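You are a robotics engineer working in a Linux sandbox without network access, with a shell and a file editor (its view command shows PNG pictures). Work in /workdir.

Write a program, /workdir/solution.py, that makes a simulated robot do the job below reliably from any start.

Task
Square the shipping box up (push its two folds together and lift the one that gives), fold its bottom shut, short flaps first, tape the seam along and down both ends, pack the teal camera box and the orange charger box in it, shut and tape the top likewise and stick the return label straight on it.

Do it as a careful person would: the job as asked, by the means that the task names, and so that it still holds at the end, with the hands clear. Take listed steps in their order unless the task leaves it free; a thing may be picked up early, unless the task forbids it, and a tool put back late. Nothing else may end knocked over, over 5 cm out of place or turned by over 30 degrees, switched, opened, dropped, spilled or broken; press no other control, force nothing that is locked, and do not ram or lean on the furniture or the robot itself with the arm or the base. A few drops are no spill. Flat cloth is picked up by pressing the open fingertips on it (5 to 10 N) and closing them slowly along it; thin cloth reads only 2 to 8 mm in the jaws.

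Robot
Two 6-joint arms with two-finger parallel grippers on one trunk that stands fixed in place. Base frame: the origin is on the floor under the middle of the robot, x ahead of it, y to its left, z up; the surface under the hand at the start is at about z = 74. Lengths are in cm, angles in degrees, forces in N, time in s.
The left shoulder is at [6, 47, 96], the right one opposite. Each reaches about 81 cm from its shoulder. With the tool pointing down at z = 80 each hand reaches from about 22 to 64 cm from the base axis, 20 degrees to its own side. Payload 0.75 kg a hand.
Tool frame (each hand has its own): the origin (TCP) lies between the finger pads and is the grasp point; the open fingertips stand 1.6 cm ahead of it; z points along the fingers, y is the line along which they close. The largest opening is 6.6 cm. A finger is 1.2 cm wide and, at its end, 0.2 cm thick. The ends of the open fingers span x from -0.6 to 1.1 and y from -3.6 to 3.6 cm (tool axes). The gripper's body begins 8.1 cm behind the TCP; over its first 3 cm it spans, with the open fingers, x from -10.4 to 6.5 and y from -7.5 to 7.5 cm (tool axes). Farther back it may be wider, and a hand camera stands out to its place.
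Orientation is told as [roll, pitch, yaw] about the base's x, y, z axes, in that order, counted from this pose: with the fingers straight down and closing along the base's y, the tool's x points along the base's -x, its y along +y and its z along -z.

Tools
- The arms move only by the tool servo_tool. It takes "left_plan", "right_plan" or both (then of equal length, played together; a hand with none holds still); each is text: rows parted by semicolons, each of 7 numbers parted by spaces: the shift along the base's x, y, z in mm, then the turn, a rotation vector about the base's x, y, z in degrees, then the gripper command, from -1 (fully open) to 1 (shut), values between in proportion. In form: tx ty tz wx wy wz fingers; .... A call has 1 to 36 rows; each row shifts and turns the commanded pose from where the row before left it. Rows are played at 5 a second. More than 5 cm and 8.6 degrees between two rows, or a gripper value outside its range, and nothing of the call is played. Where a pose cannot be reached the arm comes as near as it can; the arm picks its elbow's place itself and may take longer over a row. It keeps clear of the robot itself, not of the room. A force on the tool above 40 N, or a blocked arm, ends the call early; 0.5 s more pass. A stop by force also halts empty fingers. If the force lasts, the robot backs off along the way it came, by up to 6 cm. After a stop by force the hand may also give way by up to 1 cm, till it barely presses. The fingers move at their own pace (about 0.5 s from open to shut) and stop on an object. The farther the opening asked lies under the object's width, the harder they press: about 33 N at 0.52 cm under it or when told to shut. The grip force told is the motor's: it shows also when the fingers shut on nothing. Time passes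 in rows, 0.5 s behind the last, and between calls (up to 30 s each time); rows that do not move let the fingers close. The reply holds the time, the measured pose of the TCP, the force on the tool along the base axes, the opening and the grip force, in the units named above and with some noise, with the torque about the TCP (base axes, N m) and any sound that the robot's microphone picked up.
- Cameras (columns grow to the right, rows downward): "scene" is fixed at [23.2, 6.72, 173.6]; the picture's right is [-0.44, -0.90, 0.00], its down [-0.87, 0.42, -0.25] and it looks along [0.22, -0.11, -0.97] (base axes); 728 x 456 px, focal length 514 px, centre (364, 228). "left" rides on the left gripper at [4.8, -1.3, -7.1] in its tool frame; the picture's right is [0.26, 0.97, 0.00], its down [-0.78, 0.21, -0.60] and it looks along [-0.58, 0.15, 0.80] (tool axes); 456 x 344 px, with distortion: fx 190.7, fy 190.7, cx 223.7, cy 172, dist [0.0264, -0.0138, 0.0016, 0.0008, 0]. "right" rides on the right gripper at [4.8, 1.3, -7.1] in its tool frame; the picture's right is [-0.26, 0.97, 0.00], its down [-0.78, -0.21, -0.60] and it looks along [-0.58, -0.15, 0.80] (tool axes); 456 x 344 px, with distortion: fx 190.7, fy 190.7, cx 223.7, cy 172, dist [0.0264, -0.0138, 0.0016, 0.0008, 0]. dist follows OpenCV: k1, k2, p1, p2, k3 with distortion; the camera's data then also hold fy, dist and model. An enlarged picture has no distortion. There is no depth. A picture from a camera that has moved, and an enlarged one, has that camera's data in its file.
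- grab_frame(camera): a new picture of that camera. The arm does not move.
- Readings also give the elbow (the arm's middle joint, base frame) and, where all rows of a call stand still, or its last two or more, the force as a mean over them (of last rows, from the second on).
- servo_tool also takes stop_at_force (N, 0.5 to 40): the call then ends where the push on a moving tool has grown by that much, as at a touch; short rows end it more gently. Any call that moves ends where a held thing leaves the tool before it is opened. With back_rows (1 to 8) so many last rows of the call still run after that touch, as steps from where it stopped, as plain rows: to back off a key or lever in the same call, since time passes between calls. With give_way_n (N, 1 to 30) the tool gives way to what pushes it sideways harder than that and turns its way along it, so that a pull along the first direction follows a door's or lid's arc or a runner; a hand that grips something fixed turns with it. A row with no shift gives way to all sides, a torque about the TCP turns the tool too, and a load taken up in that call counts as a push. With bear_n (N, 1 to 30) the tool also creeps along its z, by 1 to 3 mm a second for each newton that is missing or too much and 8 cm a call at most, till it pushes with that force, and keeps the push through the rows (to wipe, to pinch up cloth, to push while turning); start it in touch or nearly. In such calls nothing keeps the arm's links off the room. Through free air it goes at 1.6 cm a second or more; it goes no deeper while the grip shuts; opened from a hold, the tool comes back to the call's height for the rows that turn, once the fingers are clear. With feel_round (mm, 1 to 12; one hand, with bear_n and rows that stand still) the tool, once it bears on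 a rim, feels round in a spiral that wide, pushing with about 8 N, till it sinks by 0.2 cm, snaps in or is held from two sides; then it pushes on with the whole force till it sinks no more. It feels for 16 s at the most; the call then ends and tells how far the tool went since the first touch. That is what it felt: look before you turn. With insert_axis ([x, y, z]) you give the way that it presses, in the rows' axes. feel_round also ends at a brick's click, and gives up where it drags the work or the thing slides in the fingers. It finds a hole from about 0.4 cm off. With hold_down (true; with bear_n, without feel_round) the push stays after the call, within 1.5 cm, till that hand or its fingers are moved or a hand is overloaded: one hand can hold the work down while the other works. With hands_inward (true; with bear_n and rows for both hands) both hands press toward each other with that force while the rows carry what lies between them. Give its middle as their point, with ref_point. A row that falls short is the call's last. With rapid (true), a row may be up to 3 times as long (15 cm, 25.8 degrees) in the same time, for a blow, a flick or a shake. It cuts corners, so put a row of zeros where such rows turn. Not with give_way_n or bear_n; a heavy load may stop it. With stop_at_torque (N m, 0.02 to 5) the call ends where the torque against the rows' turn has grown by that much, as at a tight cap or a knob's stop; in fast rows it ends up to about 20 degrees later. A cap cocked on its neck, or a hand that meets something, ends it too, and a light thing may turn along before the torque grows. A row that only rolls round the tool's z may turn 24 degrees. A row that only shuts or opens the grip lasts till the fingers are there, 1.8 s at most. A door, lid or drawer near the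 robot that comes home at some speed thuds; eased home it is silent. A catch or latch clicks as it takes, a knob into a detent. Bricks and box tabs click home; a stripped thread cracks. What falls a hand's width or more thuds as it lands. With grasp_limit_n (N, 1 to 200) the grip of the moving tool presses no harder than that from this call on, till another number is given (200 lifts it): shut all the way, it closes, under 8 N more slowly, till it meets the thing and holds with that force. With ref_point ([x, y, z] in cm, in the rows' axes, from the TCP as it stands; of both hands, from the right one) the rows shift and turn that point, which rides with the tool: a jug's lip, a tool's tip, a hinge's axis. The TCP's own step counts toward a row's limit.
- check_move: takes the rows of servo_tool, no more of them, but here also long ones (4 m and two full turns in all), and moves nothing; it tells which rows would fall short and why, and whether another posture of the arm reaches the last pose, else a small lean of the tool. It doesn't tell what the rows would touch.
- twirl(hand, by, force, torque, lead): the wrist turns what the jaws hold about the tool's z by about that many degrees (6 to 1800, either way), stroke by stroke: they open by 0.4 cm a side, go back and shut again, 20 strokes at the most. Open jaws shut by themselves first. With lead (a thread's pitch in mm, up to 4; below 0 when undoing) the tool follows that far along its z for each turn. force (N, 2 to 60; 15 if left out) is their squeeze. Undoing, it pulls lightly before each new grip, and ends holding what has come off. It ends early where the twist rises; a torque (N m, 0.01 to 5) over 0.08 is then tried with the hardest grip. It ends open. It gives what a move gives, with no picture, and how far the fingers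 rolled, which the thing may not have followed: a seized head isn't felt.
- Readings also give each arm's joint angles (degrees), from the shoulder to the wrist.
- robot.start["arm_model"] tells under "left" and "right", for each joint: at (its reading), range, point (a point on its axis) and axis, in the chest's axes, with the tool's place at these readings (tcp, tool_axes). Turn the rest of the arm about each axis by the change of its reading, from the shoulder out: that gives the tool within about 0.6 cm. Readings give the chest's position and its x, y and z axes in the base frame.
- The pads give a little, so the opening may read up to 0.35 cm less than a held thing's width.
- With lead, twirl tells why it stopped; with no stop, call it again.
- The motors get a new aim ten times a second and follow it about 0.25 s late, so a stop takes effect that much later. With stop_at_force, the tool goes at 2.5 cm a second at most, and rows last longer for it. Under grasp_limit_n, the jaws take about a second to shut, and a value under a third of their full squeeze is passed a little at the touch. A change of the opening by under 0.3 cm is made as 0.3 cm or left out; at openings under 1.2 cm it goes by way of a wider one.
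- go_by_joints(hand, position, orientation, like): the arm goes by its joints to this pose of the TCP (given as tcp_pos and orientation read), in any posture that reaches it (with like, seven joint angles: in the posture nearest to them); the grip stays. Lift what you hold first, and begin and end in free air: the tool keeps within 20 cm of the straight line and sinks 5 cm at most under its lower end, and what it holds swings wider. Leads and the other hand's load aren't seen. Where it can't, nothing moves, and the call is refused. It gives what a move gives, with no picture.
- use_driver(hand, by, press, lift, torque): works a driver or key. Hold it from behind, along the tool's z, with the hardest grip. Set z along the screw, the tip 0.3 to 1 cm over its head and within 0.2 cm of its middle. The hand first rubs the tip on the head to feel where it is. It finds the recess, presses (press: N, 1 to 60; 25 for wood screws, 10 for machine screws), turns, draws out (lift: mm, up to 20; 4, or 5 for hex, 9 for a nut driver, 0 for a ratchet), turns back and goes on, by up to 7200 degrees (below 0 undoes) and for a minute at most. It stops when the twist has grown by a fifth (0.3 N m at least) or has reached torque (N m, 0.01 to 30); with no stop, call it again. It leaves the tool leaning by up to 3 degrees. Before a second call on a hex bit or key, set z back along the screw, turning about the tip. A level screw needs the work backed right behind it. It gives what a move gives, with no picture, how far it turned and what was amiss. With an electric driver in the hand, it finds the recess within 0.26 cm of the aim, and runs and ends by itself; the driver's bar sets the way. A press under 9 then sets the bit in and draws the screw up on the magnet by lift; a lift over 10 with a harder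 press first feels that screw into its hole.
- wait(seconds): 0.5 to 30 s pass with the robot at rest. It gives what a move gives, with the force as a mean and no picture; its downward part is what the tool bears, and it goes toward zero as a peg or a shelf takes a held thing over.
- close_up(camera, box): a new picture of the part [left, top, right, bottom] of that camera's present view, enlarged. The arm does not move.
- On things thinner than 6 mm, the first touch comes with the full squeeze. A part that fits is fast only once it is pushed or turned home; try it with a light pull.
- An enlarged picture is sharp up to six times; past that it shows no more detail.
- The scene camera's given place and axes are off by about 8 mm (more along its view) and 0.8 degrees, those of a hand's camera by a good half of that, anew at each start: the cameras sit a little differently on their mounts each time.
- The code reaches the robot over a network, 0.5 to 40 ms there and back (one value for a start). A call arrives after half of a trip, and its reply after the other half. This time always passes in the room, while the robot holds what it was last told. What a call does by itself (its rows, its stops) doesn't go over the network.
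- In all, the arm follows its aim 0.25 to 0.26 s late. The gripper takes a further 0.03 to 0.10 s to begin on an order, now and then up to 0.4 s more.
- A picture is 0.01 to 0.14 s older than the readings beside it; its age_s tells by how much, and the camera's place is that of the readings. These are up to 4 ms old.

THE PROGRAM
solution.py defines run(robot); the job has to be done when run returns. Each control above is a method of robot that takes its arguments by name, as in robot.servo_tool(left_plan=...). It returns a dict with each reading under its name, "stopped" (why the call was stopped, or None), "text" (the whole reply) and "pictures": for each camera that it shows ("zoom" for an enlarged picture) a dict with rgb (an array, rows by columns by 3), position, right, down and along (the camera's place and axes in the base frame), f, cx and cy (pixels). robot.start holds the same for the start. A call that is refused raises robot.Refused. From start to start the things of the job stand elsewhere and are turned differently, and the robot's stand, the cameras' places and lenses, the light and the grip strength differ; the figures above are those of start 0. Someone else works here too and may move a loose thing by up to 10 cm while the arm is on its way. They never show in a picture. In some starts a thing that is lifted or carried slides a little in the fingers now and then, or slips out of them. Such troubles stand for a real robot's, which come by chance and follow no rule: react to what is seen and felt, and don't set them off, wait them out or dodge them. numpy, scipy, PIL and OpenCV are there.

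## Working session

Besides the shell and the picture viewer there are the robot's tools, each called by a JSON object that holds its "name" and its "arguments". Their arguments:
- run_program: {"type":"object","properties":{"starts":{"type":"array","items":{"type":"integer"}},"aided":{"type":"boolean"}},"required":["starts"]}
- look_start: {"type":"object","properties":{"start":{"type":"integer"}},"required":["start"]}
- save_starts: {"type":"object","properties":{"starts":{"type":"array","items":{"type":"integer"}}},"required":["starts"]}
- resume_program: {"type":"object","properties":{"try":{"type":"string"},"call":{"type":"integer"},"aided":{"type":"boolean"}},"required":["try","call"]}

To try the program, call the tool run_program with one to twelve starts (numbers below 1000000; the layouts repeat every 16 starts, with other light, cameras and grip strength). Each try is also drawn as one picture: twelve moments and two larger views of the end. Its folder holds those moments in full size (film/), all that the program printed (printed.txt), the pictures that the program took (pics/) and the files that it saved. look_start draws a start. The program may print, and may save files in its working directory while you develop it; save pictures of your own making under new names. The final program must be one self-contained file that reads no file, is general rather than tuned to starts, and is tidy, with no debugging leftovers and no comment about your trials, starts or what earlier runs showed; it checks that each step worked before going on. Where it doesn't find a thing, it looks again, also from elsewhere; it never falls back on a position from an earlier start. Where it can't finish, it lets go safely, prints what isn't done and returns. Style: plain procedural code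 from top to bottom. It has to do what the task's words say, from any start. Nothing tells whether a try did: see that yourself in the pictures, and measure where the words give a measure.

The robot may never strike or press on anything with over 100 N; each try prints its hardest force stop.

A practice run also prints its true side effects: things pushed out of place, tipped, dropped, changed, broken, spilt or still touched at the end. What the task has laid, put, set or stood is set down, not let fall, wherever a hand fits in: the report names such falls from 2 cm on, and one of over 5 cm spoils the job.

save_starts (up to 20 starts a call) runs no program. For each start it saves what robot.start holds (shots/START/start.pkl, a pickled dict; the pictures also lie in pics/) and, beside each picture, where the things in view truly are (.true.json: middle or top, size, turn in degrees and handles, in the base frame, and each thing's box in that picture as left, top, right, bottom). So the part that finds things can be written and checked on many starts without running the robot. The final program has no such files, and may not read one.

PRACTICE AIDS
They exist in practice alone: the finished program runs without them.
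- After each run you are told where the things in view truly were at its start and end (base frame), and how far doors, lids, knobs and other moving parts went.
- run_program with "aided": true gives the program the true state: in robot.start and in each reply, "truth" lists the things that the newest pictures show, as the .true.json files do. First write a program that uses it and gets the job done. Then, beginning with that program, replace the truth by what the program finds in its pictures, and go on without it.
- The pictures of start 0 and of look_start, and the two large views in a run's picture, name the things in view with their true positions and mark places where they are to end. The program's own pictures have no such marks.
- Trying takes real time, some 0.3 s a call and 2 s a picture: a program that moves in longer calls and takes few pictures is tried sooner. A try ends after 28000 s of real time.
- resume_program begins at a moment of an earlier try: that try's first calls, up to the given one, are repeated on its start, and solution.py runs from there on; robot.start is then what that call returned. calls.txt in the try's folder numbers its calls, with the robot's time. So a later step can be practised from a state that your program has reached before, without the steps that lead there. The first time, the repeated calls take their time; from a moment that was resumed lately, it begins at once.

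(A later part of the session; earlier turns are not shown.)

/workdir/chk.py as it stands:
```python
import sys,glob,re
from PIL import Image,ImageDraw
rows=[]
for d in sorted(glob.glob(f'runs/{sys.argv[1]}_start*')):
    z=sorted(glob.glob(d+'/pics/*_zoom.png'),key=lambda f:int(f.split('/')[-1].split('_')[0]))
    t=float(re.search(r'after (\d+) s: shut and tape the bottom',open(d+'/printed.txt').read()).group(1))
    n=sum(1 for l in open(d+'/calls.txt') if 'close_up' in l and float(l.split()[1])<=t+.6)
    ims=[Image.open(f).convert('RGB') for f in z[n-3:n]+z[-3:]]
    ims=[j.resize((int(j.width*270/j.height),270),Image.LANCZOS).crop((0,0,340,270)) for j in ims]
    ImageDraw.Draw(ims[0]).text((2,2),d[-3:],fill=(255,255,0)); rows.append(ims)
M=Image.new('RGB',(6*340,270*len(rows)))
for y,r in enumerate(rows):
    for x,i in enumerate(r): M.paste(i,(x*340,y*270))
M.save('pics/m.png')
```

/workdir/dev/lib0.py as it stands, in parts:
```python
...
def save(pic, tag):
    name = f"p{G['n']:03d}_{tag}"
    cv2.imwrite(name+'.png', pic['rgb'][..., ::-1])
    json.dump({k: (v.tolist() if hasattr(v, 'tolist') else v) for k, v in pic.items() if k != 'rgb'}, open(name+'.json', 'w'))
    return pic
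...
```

View /workdir/pics/m.png

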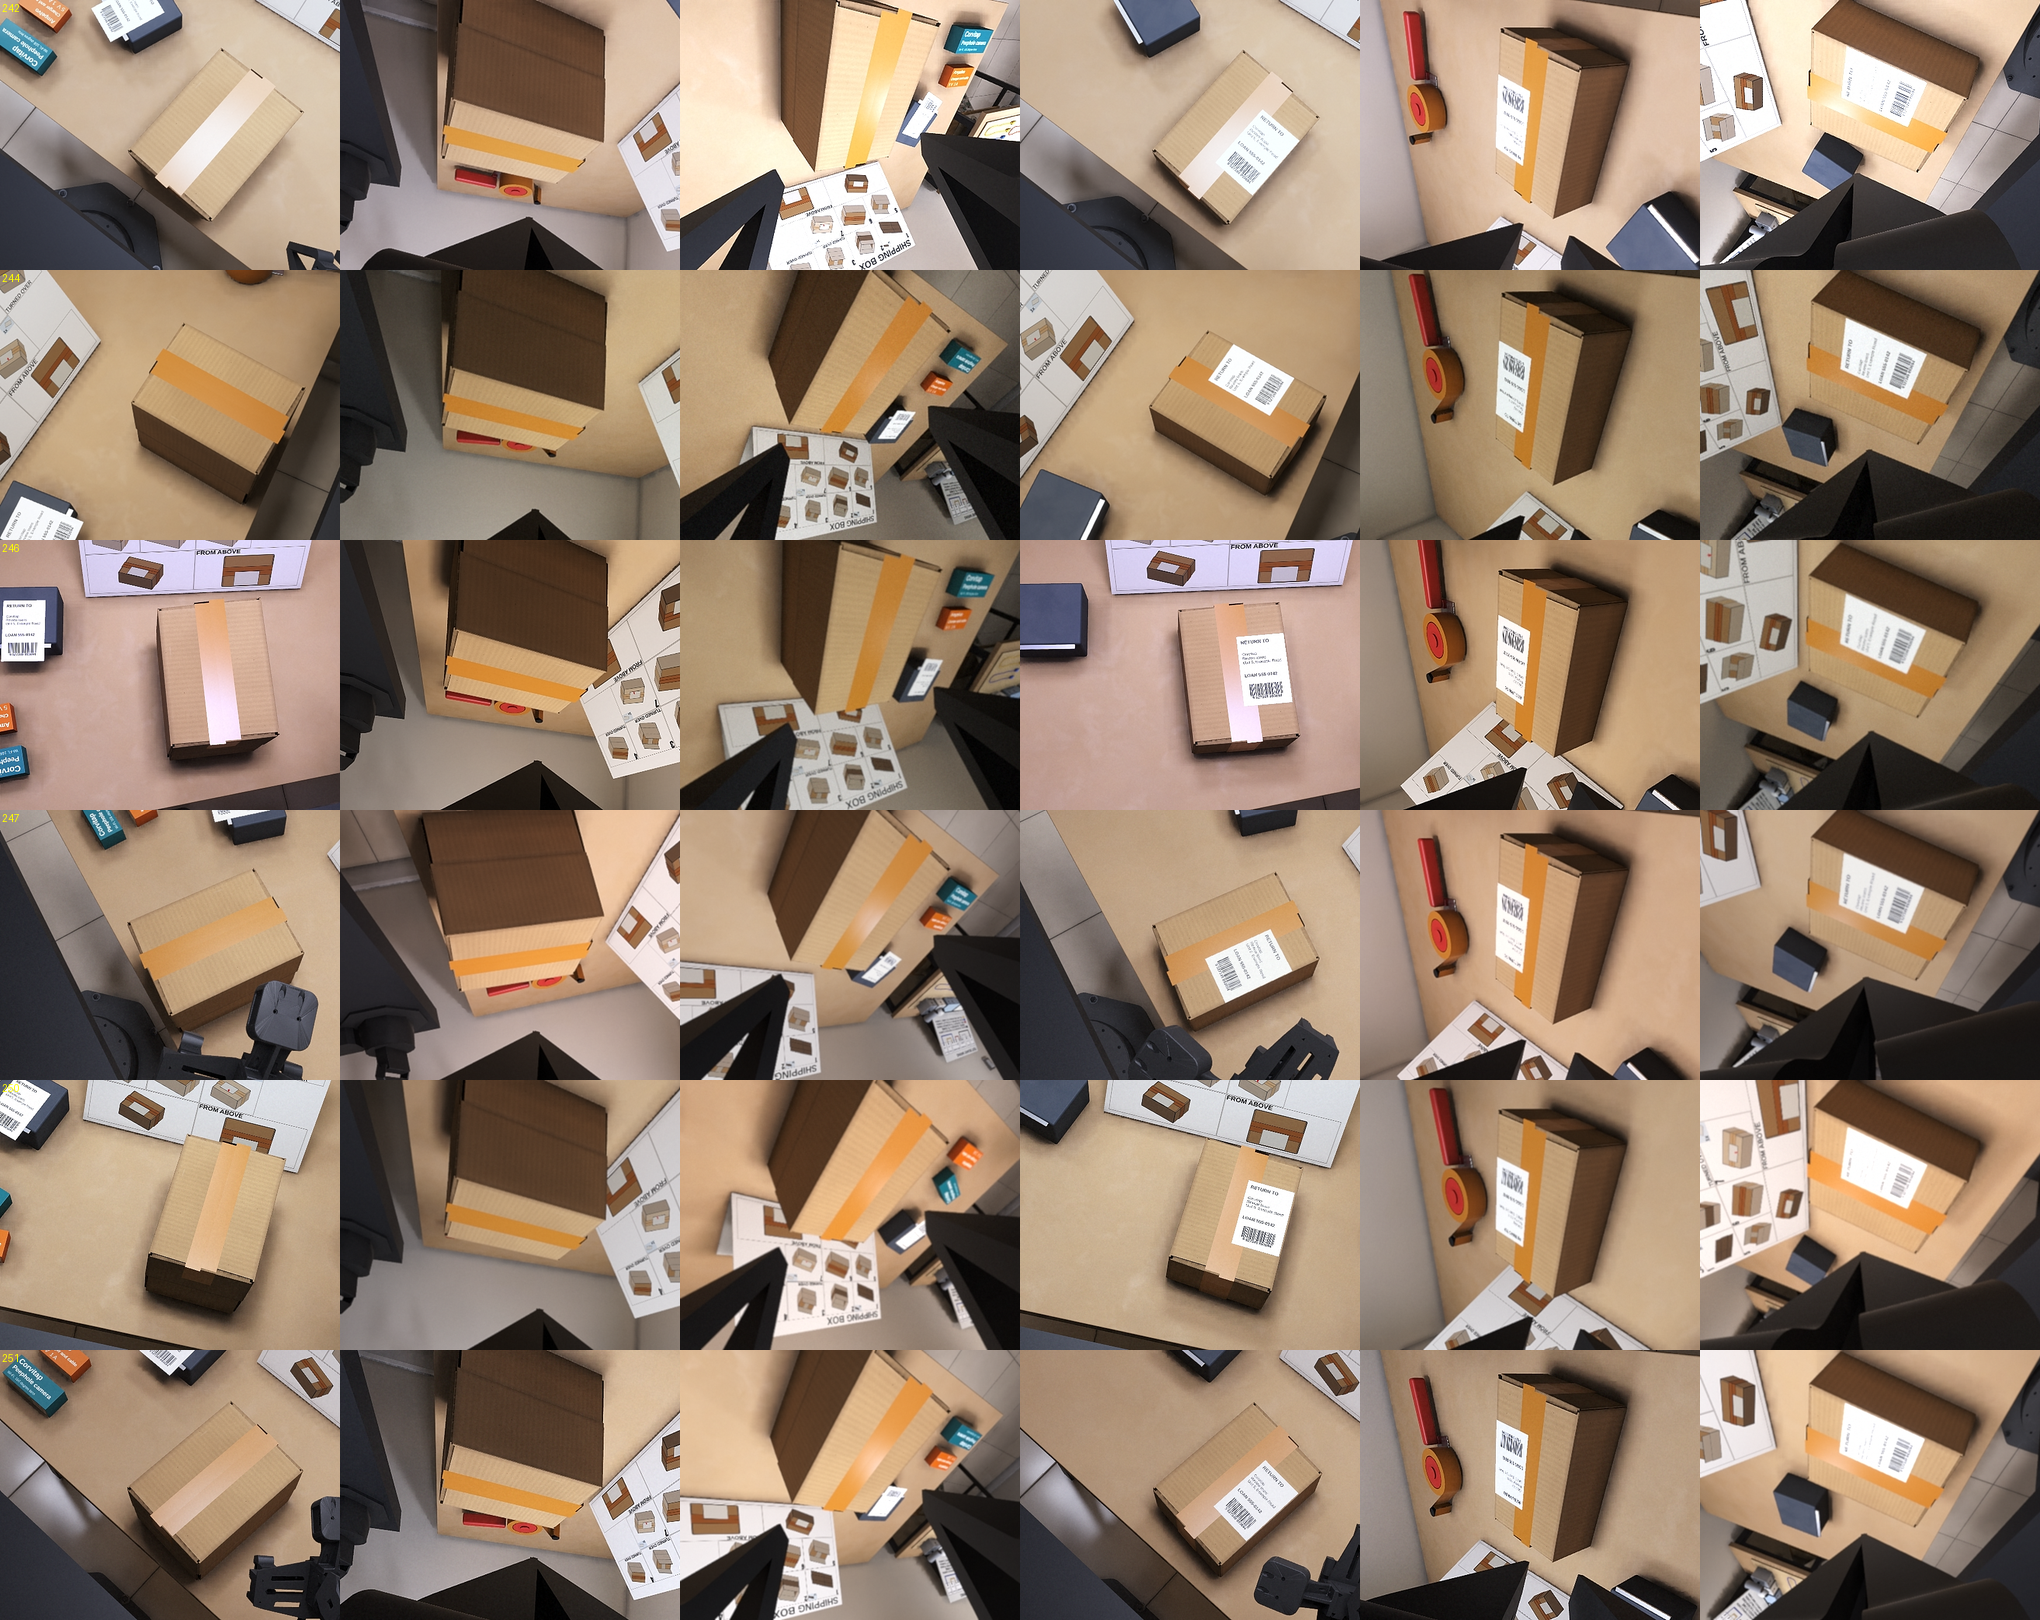

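{"name": "run_program", "arguments": {"starts": [253,254,255,256,257,259]}}

```text
start 253: the program ran to its end; ended at 1593 s after 798 calls; force stops 0; side effects: none; picture: runs/135_start253/film.png
truly, at the start (base frame, cm): teal camera box middle [46.2, 13.9, 76.1], turned 179.0 degrees; shipping box inside top [45.3, -10.2, 82.3], turned -94.0 degrees; orange charger box middle [33.8, 19.7, 75.7], turned -175.0 degrees; return label middle [61.1, 14.5, 81.5], turned -89.0 degrees; shipping box left bottom flap middle [41.2, -6.9, 74.8], turned to 0.0 degrees (shut 90.0, open 0.0); shipping box front bottom flap middle [40.6, -9.8, 74.2], turned to 0.0 degrees (shut 90.0, open 0.0); shipping box back bottom flap middle [39.5, -25.8, 75.1], turned to 0.0 degrees (shut 90.0, open 0.0); shipping box left wall middle [50.0, -7.5, 74.8], turned to 2.0 degrees (shut 90.0, open 0.0); shipping box back wall middle [48.6, -26.4, 75.1], turned to 178.0 degrees (shut 90.0, open 0.0); shipping box left top flap middle [58.7, -8.1, 74.8], turned to 0.0 degrees (shut 90.0, open 0.0); shipping box front top flap middle [58.9, -11.1, 74.2], turned to 0.0 degrees (shut 90.0, open 0.0); shipping box back top flap middle [57.8, -27.1, 75.1], turned to 0.0 degrees (shut 90.0, open 0.0); label feeder middle [63.7, 14.5, 77.7], turned -89.0 degrees
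truly, at the end (base frame, cm): shipping box middle [42.8, -19.8, 79.2], turned 173.0 degrees; teal camera box middle [37.6, -11.8, 76.8], turned -94.0 degrees; shipping box inside top [43.8, -11.7, 74.8], turned 173.0 degrees; orange charger box middle [44.4, -12.6, 76.2], turned -97.0 degrees; return label middle [42.9, -15.9, 84.5], turned -97.0 degrees; shipping box front top flap middle [43.3, -15.7, 84.3], turned to 90.2 degrees (shut 90.0, open 0.0); shipping box right top flap middle [36.7, -10.7, 83.9], turned to 89.9 degrees (shut 90.0, open 0.0); shipping box left top flap middle [50.9, -12.6, 83.7], turned to 93.3 degrees (shut 90.0, open 0.0); shipping box back top flap middle [44.3, -7.6, 84.3], turned to 90.0 degrees (shut 90.0, open 0.0); shipping box right wall middle [32.7, -10.2, 79.2], turned to 89.6 degrees (shut 90.0, open 0.0); shipping box front bottom flap middle [43.3, -15.7, 74.2], turned to 90.0 degrees (shut 90.0, open 0.0); red tape gun middle [49.6, -48.5, 76.9], turned 14.0 degrees; shipping box left wall middle [54.9, -13.1, 79.2], turned to 89.6 degrees (shut 90.0, open 0.0)
truly, parts that move: shipping box left bottom flap turns from 90 (shut) to 0 (open) degrees: 0 at the start, -1.6 to 139.8 on the way, 89.7 at the end; shipping box front bottom flap turns from 90 (shut) to 0 (open) degrees: 0 at the start, -2.7 to 90.4 on the way, 90 at the end; shipping box back bottom flap turns from 90 (shut) to 0 (open) degrees: 0 at the start, -149.8 to 90.4 on the way, 90 at the end; shipping box left wall turns from 90 (shut) to 0 (open) degrees: 2 at the start, 2 to 133.7 on the way, 89.6 at the end; shipping box back wall turns from 90 (shut) to 0 (open) degrees: 178 at the start, 46.3 to 178 on the way, 90.4 at the end; shipping box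 left top flap turns from 90 (shut) to 0 (open) degrees: 0 at the start, -0.3 to 153.5 on the way, 93.3 at the end; shipping box front top flap turns from 90 (shut) to 0 (open) degrees: 0 at the start, -33.8 to 90.5 on the way, 90.2 at the end; shipping box back top flap turns from 90 (shut) to 0 (open) degrees: 0 at the start, -34 to 90.3 on the way, 90 at the end
Done after 72 s: find the things
Done after 174 s: make room
Done after 322 s: loosen the creases
Done after 510 s: square the box up
Done after 575 s: stand it on end
Done after 684 s: fold the short bottom flaps
Done after 943 s: shut and tape the bottom
Done after 1005 s: turn the box over
Done after 1057 s: open the top
Done after 1109 s: pack the teal camera box
Done after 1163 s: pack the orange charger box
Done after 1471 s: shut and tape the top
Done after 1593 s: stick the label on

start 254: the program ran to its end; ended at 1495 s after 743 calls; force stops 0; side effects: none; picture: runs/135_start254/film.png
truly, at the start (base frame, cm): shipping box middle [45.1, -8.2, 74.2], turned -76.0 degrees; teal camera box middle [46.0, 23.5, 76.1], turned -75.0 degrees; shipping box inside top [40.8, -9.3, 82.3], turned -76.0 degrees; orange charger box middle [35.9, 27.1, 75.7], turned 3.0 degrees; return label middle [56.8, 24.5, 81.5], turned -89.0 degrees; shipping box left bottom flap middle [35.9, -7.5, 74.8], turned to 0.0 degrees (shut 90.0, open 0.0); shipping box front bottom flap middle [36.3, -10.5, 74.2], turned to 0.0 degrees (shut 90.0, open 0.0); shipping box left wall middle [44.4, -5.3, 74.8], turned to 2.0 degrees (shut 90.0, open 0.0); shipping box back bottom flap middle [40.3, -26.0, 75.1], turned to 0.0 degrees (shut 90.0, open 0.0); shipping box left top flap middle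 [52.8, -3.1, 74.8], turned to 0.0 degrees (shut 90.0, open 0.0); shipping box front top flap middle [53.9, -5.9, 74.2], turned to 0.0 degrees (shut 90.0, open 0.0); shipping box back wall middle [49.1, -23.7, 75.1], turned to 178.0 degrees (shut 90.0, open 0.0); label feeder middle [59.4, 24.5, 77.7], turned -89.0 degrees; shipping box back top flap middle [57.9, -21.4, 75.1], turned to 0.0 degrees (shut 90.0, open 0.0)
truly, at the end (base frame, cm): shipping box middle [44.2, -19.2, 79.2], turned 175.0 degrees; teal camera box middle [39.5, -11.7, 76.8], turned -96.0 degrees; shipping box inside top [44.9, -11.1, 74.8], turned 175.0 degrees; orange charger box middle [46.7, -12.1, 76.3], turned 85.0 degrees; return label middle [44.8, -15.5, 84.5], turned -95.0 degrees; shipping box front top flap middle [44.6, -15.2, 84.3], turned to 90.2 degrees (shut 90.0, open 0.0); shipping box right top flap middle [38.0, -10.6, 83.9], turned to 89.9 degrees (shut 90.0, open 0.0); shipping box left top flap middle [52.2, -11.5, 83.9], turned to 89.9 degrees (shut 90.0, open 0.0); shipping box back top flap middle [45.7, -7.0, 84.3], turned to 90.0 degrees (shut 90.0, open 0.0); shipping box right wall middle [34.0, -10.2, 79.2], turned to 91.6 degrees (shut 90.0, open 0.0); red tape gun middle [49.2, -48.6, 76.9], turned -2.0 degrees; shipping box front bottom flap middle [44.6, -15.2, 74.2], turned to 90.0 degrees (shut 90.0, open 0.0); shipping box left wall middle [56.3, -12.0, 79.2], turned to 91.6 degrees (shut 90.0, open 0.0)
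truly, parts that move: shipping box left bottom flap turns from 90 (shut) to 0 (open) degrees: 0 at the start, -0.6 to 139 on the way, 89.7 at the end; shipping box front bottom flap turns from 90 (shut) to 0 (open) degrees: 0 at the start, -2.2 to 90.4 on the way, 90 at the end; shipping box left wall turns from 90 (shut) to 0 (open) degrees: 2 at the start, 2 to 134.3 on the way, 91.6 at the end; shipping box back bottom flap turns from 90 (shut) to 0 (open) degrees: 0 at the start, -150.4 to 90.3 on the way, 90 at the end; shipping box left top flap turns from 90 (shut) to 0 (open) degrees: 0 at the start, -0.4 to 145.9 on the way, 89.9 at the end; shipping box front top flap turns from 90 (shut) to 0 (open) degrees: 0 at the start, -34.1 to 90.3 on the way, 90.2 at the end; shipping box back wall turns from 90 (shut) to 0 (open) degrees: 178 at the start, 45.7 to 178 on the way, 88.4 at the end; shipping box back top flap turns from 90 (shut) to 0 (open) degrees: 0 at the start, -34.9 to 90.3 on the way, 90 at the end
Done after 69 s: find the things
Done after 138 s: make room
Done after 235 s: loosen the creases
Done after 421 s: square the box up
Done after 487 s: stand it on end
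Trouble: a short flap has sprung up
Done after 600 s: fold the short bottom flaps
Done after 860 s: shut and tape the bottom
Done after 920 s: turn the box over
Done after 972 s: open the top
Done after 1022 s: pack the teal camera box
Done after 1073 s: pack the orange charger box
Done after 1375 s: shut and tape the top
Done after 1495 s: stick the label on

start 255: the program ran to its end; ended at 1586 s after 788 calls; force stops 0; side effects: none; picture: runs/135_start255/film.png
truly, at the start (base frame, cm): shipping box middle [39.2, -9.6, 74.2], turned -105.0 degrees; teal camera box middle [40.7, 11.2, 76.1], turned -122.0 degrees; shipping box inside top [34.9, -8.4, 82.3], turned -105.0 degrees; orange charger box middle [31.2, 20.5, 75.7], turned -86.0 degrees; return label middle [51.7, 19.3, 81.5], turned -84.0 degrees; shipping box left bottom flap middle [31.6, -4.4, 74.8], turned to 0.0 degrees (shut 90.0, open 0.0); shipping box front bottom flap middle [30.4, -7.2, 74.2], turned to 0.0 degrees (shut 90.0, open 0.0); shipping box left wall middle [40.0, -6.7, 74.8], turned to 2.0 degrees (shut 90.0, open 0.0); shipping box back bottom flap middle [26.2, -22.6, 75.1], turned to 0.0 degrees (shut 90.0, open 0.0); shipping box left top flap middle [48.4, -9.0, 74.8], turned to 0.0 degrees (shut 90.0, open 0.0); shipping box back wall middle [35.0, -25.0, 75.1], turned to 178.0 degrees (shut 90.0, open 0.0); shipping box front top flap middle [48.0, -12.0, 74.2], turned to 0.0 degrees (shut 90.0, open 0.0); shipping box back top flap middle [43.8, -27.4, 75.1], turned to 0.0 degrees (shut 90.0, open 0.0); label feeder middle [54.3, 19.6, 77.7], turned -84.0 degrees; shipping box leaflet middle [74.2, -9.4, 87.3], turned -87.0 degrees
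truly, at the end (base frame, cm): shipping box middle [42.7, -19.1, 79.2], turned 173.0 degrees; teal camera box middle [38.0, -11.3, 76.8], turned -96.0 degrees; shipping box inside top [43.7, -11.0, 74.8], turned 173.0 degrees; orange charger box middle [44.8, -11.5, 76.2], turned -98.0 degrees; return label middle [43.1, -15.0, 84.5], turned -97.0 degrees; shipping box front top flap middle [43.2, -15.0, 84.3], turned to 90.2 degrees (shut 90.0, open 0.0); shipping box right top flap middle [36.7, -10.1, 83.9], turned to 89.9 degrees (shut 90.0, open 0.0); shipping box left top flap middle [50.8, -11.8, 83.9], turned to 89.9 degrees (shut 90.0, open 0.0); shipping box back top flap middle [44.3, -6.9, 84.3], turned to 90.0 degrees (shut 90.0, open 0.0); shipping box right wall middle [32.7, -9.6, 79.2], turned to 90.4 degrees (shut 90.0, open 0.0); red tape gun middle [45.3, -48.5, 76.9], turned 31.0 degrees; shipping box front bottom flap middle [43.2, -15.0, 74.2], turned to 90.0 degrees (shut 90.0, open 0.0); shipping box left wall middle [54.9, -12.3, 79.2], turned to 90.4 degrees (shut 90.0, open 0.0)
truly, parts that move: shipping box left bottom flap turns from 90 (shut) to 0 (open) degrees: 0 at the start, -0.5 to 141.8 on the way, 89.7 at the end; shipping box front bottom flap turns from 90 (shut) to 0 (open) degrees: 0 at the start, -2 to 90.4 on the way, 90 at the end; shipping box left wall turns from 90 (shut) to 0 (open) degrees: 2 at the start, 2 to 131.8 on the way, 90.4 at the end; shipping box back bottom flap turns from 90 (shut) to 0 (open) degrees: 0 at the start, -150 to 90.3 on the way, 90 at the end; shipping box left top flap turns from 90 (shut) to 0 (open) degrees: 0 at the start, -0.4 to 146.1 on the way, 89.9 at the end; shipping box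 back wall turns from 90 (shut) to 0 (open) degrees: 178 at the start, 48.2 to 178 on the way, 89.6 at the end; shipping box front top flap turns from 90 (shut) to 0 (open) degrees: 0 at the start, -33.6 to 90.3 on the way, 90.2 at the end; shipping box back top flap turns from 90 (shut) to 0 (open) degrees: 0 at the start, -34.1 to 90.3 on the way, 90 at the end
Done after 69 s: find the things
Done after 172 s: make room
Done after 309 s: loosen the creases
Done after 510 s: square the box up
Done after 572 s: stand it on end
Done after 681 s: fold the short bottom flaps
Done after 942 s: shut and tape the bottom
Done after 1003 s: turn the box over
Done after 1058 s: open the top
Done after 1109 s: pack the teal camera box
Done after 1162 s: pack the orange charger box
Done after 1469 s: shut and tape the top
Done after 1586 s: stick the label on

start 256: the program ran to its end; ended at 1509 s after 752 calls; force stops 0; side effects: none; picture: runs/135_start256/film.png
truly, at the start (base frame, cm): shipping box middle [41.5, -11.5, 74.2], turned -90.0 degrees; teal camera box middle [43.1, 11.0, 76.1], turned -116.0 degrees; shipping box inside top [37.0, -11.5, 82.3], turned -90.0 degrees; orange charger box middle [31.7, 22.7, 75.7], turned 161.0 degrees; return label middle [53.9, 17.5, 81.5], turned -90.0 degrees; shipping box back bottom flap middle [32.4, -27.5, 75.1], turned to 0.0 degrees (shut 90.0, open 0.0); shipping box back wall middle [41.5, -27.5, 75.1], turned to 178.0 degrees (shut 90.0, open 0.0); shipping box front bottom flap middle [32.4, -11.5, 74.2], turned to 0.0 degrees (shut 90.0, open 0.0); shipping box left bottom flap middle [32.8, -8.5, 74.8], turned to 0.0 degrees (shut 90.0, open 0.0); shipping box left wall middle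 [41.5, -8.5, 74.8], turned to 2.0 degrees (shut 90.0, open 0.0); shipping box back top flap middle [50.6, -27.5, 75.1], turned to 0.0 degrees (shut 90.0, open 0.0); shipping box front top flap middle [50.6, -11.5, 74.2], turned to 0.0 degrees (shut 90.0, open 0.0); shipping box left top flap middle [50.2, -8.5, 74.8], turned to 0.0 degrees (shut 90.0, open 0.0); label feeder middle [56.5, 17.5, 77.7], turned -90.0 degrees; shipping box leaflet middle [73.5, -15.5, 87.3], turned -90.0 degrees; red tape gun middle [44.5, -50.5, 76.9], turned 10.0 degrees
truly, at the end (base frame, cm): shipping box middle [41.9, -19.9, 79.2], turned 173.0 degrees; teal camera box middle [36.8, -11.9, 76.8], turned 84.0 degrees; shipping box inside top [42.9, -11.8, 74.8], turned 173.0 degrees; orange charger box middle [43.4, -12.4, 76.2], turned 84.0 degrees; return label middle [42.4, -15.5, 84.5], turned -97.0 degrees; shipping box front top flap middle [42.4, -15.8, 84.3], turned to 90.2 degrees (shut 90.0, open 0.0); shipping box right top flap middle [35.9, -11.0, 83.9], turned to 89.9 degrees (shut 90.0, open 0.0); shipping box left top flap middle [50.0, -12.6, 83.9], turned to 90.8 degrees (shut 90.0, open 0.0); shipping box back top flap middle [43.5, -7.7, 84.3], turned to 90.0 degrees (shut 90.0, open 0.0); shipping box right wall middle [31.9, -10.4, 79.2], turned to 90.4 degrees (shut 90.0, open 0.0); red tape gun middle [44.9, -50.3, 76.9], turned 14.0 degrees; shipping box front bottom flap middle [42.4, -15.8, 74.2], turned to 90.0 degrees (shut 90.0, open 0.0); shipping box left wall middle [54.1, -13.1, 79.2], turned to 90.4 degrees (shut 90.0, open 0.0); shipping box back wall middle [44.0, -3.6, 79.2], turned to 89.6 degrees (shut 90.0, open 0.0)
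truly, parts that move: shipping box back bottom flap turns from 90 (shut) to 0 (open) degrees: 0 at the start, -143.4 to 90.4 on the way, 90 at the end; shipping box back wall turns from 90 (shut) to 0 (open) degrees: 178 at the start, 46.8 to 178 on the way, 89.6 at the end; shipping box front bottom flap turns from 90 (shut) to 0 (open) degrees: 0 at the start, -3.4 to 90.4 on the way, 90 at the end; shipping box left bottom flap turns from 90 (shut) to 0 (open) degrees: 0 at the start, -0.9 to 141.8 on the way, 89.7 at the end; shipping box left wall turns from 90 (shut) to 0 (open) degrees: 2 at the start, 2 to 133.2 on the way, 90.4 at the end; shipping box back top flap turns from 90 (shut) to 0 (open) degrees: 0 at the start, -33.9 to 90.3 on the way, 90 at the end; shipping box front top flap turns from 90 (shut) to 0 (open) degrees: 0 at the start, -34 to 90.4 on the way, 90.2 at the end; shipping box left top flap turns from 90 (shut) to 0 (open) degrees: 0 at the start, -0.4 to 149.7 on the way, 90.8 at the end
Done after 69 s: find the things
Done after 175 s: make room
Done after 262 s: loosen the creases
Done after 458 s: square the box up
Done after 520 s: stand it on end
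Done after 627 s: fold the short bottom flaps
Done after 879 s: shut and tape the bottom
Done after 940 s: turn the box over
Done after 992 s: open the top
Done after 1043 s: pack the teal camera box
Done after 1093 s: pack the orange charger box
Done after 1392 s: shut and tape the top
Done after 1509 s: stick the label on

start 257: the program ran to its end; ended at 1893 s after 992 calls; force stops 0; side effects: none; picture: runs/135_start257/film.png
truly, at the start (base frame, cm): teal camera box middle [51.5, 8.2, 76.1], turned -76.0 degrees; shipping box inside top [49.1, -13.5, 82.3], turned -111.0 degrees; orange charger box middle [40.6, 10.9, 75.7], turned 138.0 degrees; return label middle [65.1, 12.1, 81.5], turned -85.0 degrees; shipping box back bottom flap middle [39.0, -26.8, 75.1], turned to 0.0 degrees (shut 90.0, open 0.0); shipping box front bottom flap middle [44.7, -11.9, 74.2], turned to 0.0 degrees (shut 90.0, open 0.0); shipping box back wall middle [47.6, -30.1, 75.1], turned to 178.0 degrees (shut 90.0, open 0.0); shipping box left bottom flap middle [46.1, -9.2, 74.8], turned to 0.0 degrees (shut 90.0, open 0.0); shipping box left wall middle [54.3, -12.3, 74.8], turned to 2.0 degrees (shut 90.0, open 0.0); shipping box back top flap middle [56.1, -33.3, 75.1], turned to 0.0 degrees (shut 90.0, open 0.0); shipping box front top flap middle [61.8, -18.4, 74.2], turned to 0.0 degrees (shut 90.0, open 0.0); shipping box left top flap middle [62.5, -15.4, 74.8], turned to 0.0 degrees (shut 90.0, open 0.0)
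truly, at the end (base frame, cm): shipping box middle [44.0, -18.6, 79.2], turned 174.0 degrees; teal camera box middle [38.5, -10.9, 76.8], turned -95.0 degrees; shipping box inside top [44.8, -10.5, 74.8], turned 174.0 degrees; orange charger box middle [45.6, -11.4, 76.2], turned 84.0 degrees; return label middle [44.0, -14.6, 84.5], turned -96.0 degrees; shipping box front top flap middle [44.4, -14.6, 84.3], turned to 90.2 degrees (shut 90.0, open 0.0); shipping box right top flap middle [37.7, -9.8, 83.9], turned to 89.9 degrees (shut 90.0, open 0.0); shipping box left top flap middle [51.9, -11.2, 83.5], turned to 95.7 degrees (shut 90.0, open 0.0); shipping box back top flap middle [45.2, -6.4, 84.3], turned to 90.0 degrees (shut 90.0, open 0.0); shipping box right wall middle [33.7, -9.4, 79.2], turned to 90.1 degrees (shut 90.0, open 0.0); shipping box front bottom flap middle [44.4, -14.6, 74.2], turned to 90.0 degrees (shut 90.0, open 0.0); shipping box left wall middle [56.0, -11.6, 79.2], turned to 90.1 degrees (shut 90.0, open 0.0)
truly, parts that move: shipping box back bottom flap turns from 90 (shut) to 0 (open) degrees: 0 at the start, -149.5 to 90.4 on the way, 90 at the end; shipping box front bottom flap turns from 90 (shut) to 0 (open) degrees: 0 at the start, -1.5 to 90.5 on the way, 90 at the end; shipping box back wall turns from 90 (shut) to 0 (open) degrees: 178 at the start, 46.4 to 178 on the way, 89.9 at the end; shipping box left bottom flap turns from 90 (shut) to 0 (open) degrees: 0 at the start, -1.1 to 143.5 on the way, 89.7 at the end; shipping box left wall turns from 90 (shut) to 0 (open) degrees: 2 at the start, 2 to 133.6 on the way, 90.1 at the end; shipping box back top flap turns from 90 (shut) to 0 (open) degrees: 0 at the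 start, -33.8 to 90.3 on the way, 90 at the end; shipping box front top flap turns from 90 (shut) to 0 (open) degrees: 0 at the start, -34 to 90.7 on the way, 90.2 at the end; shipping box left top flap turns from 90 (shut) to 0 (open) degrees: 0 at the start, -0.5 to 157.3 on the way, 95.7 at the end
Done after 69 s: find the things
Done after 164 s: make room
Done after 308 s: loosen the creases
Done after 647 s: square the box up
Done after 713 s: stand it on end
Done after 822 s: fold the short bottom flaps
Trouble: the tape has not run all the way
Done after 1268 s: shut and tape the bottom
Done after 1328 s: turn the box over
Done after 1380 s: open the top
Done after 1430 s: pack the teal camera box
Done after 1479 s: pack the orange charger box
Done after 1779 s: shut and tape the top
Done after 1893 s: stick the label on

start 259: the program ran to its end; ended at 1481 s after 731 calls; force stops 0; side effects: none; picture: runs/135_start259/film.png
truly, at the start (base frame, cm): shipping box middle [41.5, 0.0, 74.2], turned -70.0 degrees; teal camera box middle [47.2, 26.9, 76.1], turned -158.0 degrees; shipping box inside top [37.3, -1.5, 82.3], turned -70.0 degrees; orange charger box middle [33.0, 24.6, 75.7], turned 14.0 degrees; return label middle [61.4, 30.5, 81.5], turned -112.0 degrees; label feeder middle [63.8, 29.5, 77.7], turned -112.0 degrees; shipping box left bottom flap middle [32.3, -0.1, 74.8], turned to 0.0 degrees (shut 90.0, open 0.0); shipping box front bottom flap middle [32.9, -3.1, 74.2], turned to 0.0 degrees (shut 90.0, open 0.0); shipping box left wall middle [40.5, 2.8, 74.8], turned to 2.0 degrees (shut 90.0, open 0.0); shipping box left top flap middle [48.7, 5.8, 74.8], turned to 0.0 degrees (shut 90.0, open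 0.0); shipping box back bottom flap middle [38.3, -18.2, 75.1], turned to 0.0 degrees (shut 90.0, open 0.0); shipping box front top flap middle [50.1, 3.0, 74.2], turned to 0.0 degrees (shut 90.0, open 0.0); shipping box back wall middle [46.9, -15.1, 75.1], turned to 178.0 degrees (shut 90.0, open 0.0); shipping box back top flap middle [55.5, -12.0, 75.1], turned to 0.0 degrees (shut 90.0, open 0.0)
truly, at the end (base frame, cm): shipping box middle [43.4, -18.6, 79.2], turned 173.0 degrees; teal camera box middle [38.8, -11.4, 76.8], turned -96.0 degrees; return label middle [43.8, -14.4, 84.5], turned -97.0 degrees; shipping box front top flap middle [43.9, -14.6, 84.3], turned to 90.2 degrees (shut 90.0, open 0.0); shipping box right top flap middle [37.3, -9.6, 83.9], turned to 89.9 degrees (shut 90.0, open 0.0); shipping box left top flap middle [51.4, -11.4, 83.9], turned to 89.9 degrees (shut 90.0, open 0.0); shipping box back top flap middle [44.8, -6.4, 84.3], turned to 90.0 degrees (shut 90.0, open 0.0); shipping box right wall middle [33.2, -9.1, 79.2], turned to 89.6 degrees (shut 90.0, open 0.0); red tape gun middle [50.1, -44.7, 76.9], turned 15.0 degrees; shipping box left wall middle [55.5, -11.8, 79.2], turned to 89.6 degrees (shut 90.0, open 0.0); shipping box back wall middle [45.3, -2.4, 79.2], turned to 90.4 degrees (shut 90.0, open 0.0)
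truly, parts that move: shipping box left bottom flap turns from 90 (shut) to 0 (open) degrees: 0 at the start, -2.4 to 137 on the way, 89.7 at the end; shipping box front bottom flap turns from 90 (shut) to 0 (open) degrees: 0 at the start, -1.6 to 90.3 on the way, 90 at the end; shipping box left wall turns from 90 (shut) to 0 (open) degrees: 2 at the start, 2 to 133 on the way, 89.6 at the end; shipping box left top flap turns from 90 (shut) to 0 (open) degrees: 0 at the start, -0.4 to 145.2 on the way, 89.9 at the end; shipping box back bottom flap turns from 90 (shut) to 0 (open) degrees: 0 at the start, -152.4 to 90.3 on the way, 90 at the end; shipping box front top flap turns from 90 (shut) to 0 (open) degrees: 0 at the start, -33.4 to 90.3 on the way, 90.2 at the end; shipping box back wall turns from 90 (shut) to 0 (open) degrees: 178 at the start, 47 to 178 on the way, 90.4 at the end; shipping box back top flap turns from 90 (shut) to 0 (open) degrees: 0 at the start, -33 to 90.3 on the way, 90 at the end
Done after 70 s: find the things
Done after 141 s: make room
Done after 230 s: loosen the creases
Done after 414 s: square the box up
Done after 480 s: stand it on end
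Done after 588 s: fold the short bottom flaps
Done after 844 s: shut and tape the bottom
Done after 904 s: turn the box over
Done after 956 s: open the top
Done after 1009 s: pack the teal camera box
Done after 1059 s: pack the orange charger box
Done after 1359 s: shut and tape the top
Done after 1481 s: stick the label on
```

```bash
cd /workdir && python3 chk.py 135 && python3 - <<'E'
import glob,re
from PIL import Image,ImageDraw
def upto(d,t):
    z=sorted(glob.glob(d+'/pics/*_zoom.png'),key=lambda f:int(f.split('/')[-1].split('_')[0]))
    n=sum(1 for l in open(d+'/calls.txt') if 'close_up' in l and float(l.split()[1])<=t+.6)
    return z[:n]
rows=[upto('runs/135_start259',1110)[-5:],upto('runs/135_start257',1268)[-5:],upto('runs/135_start257',1385)[-5:]]
M=Image.new('RGB',(5*400,3*320))
for y,r in enumerate(rows):
    for x,f in enumerate(r):
        j=Image.open(f).convert('RGB'); j=j.resize((int(j.width*320/j.height),320),Image.LANCZOS).crop((0,0,400,320))
        ImageDraw.Draw(j).text((2,2),f.split('start')[1],fill=(255,255,0)); M.paste(j,(x*400,y*320))
M.save('pics/m2.png')
E
cmp solution.py runs/135_start259/solution.py && cmp solution.py runs/134_start242/solution.py && echo "same file as tested"; grep -nE "open\(|pickle|truth|imwrite|imread|TODO|debug" solution.py; grep -n "print(" solution.py
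```

```text
same file as tested
1721:            print('Trouble:', trouble)
2114:        print('The label lies askew by %.0f degrees.' % askew)
2134:            print('Trouble:', trouble)
2142:            print('Not done:', '; '.join(left for _, left in JOB[k:]))
2144:        print('Done after %.0f s: %s' % (S['now']['clock'], what))
```

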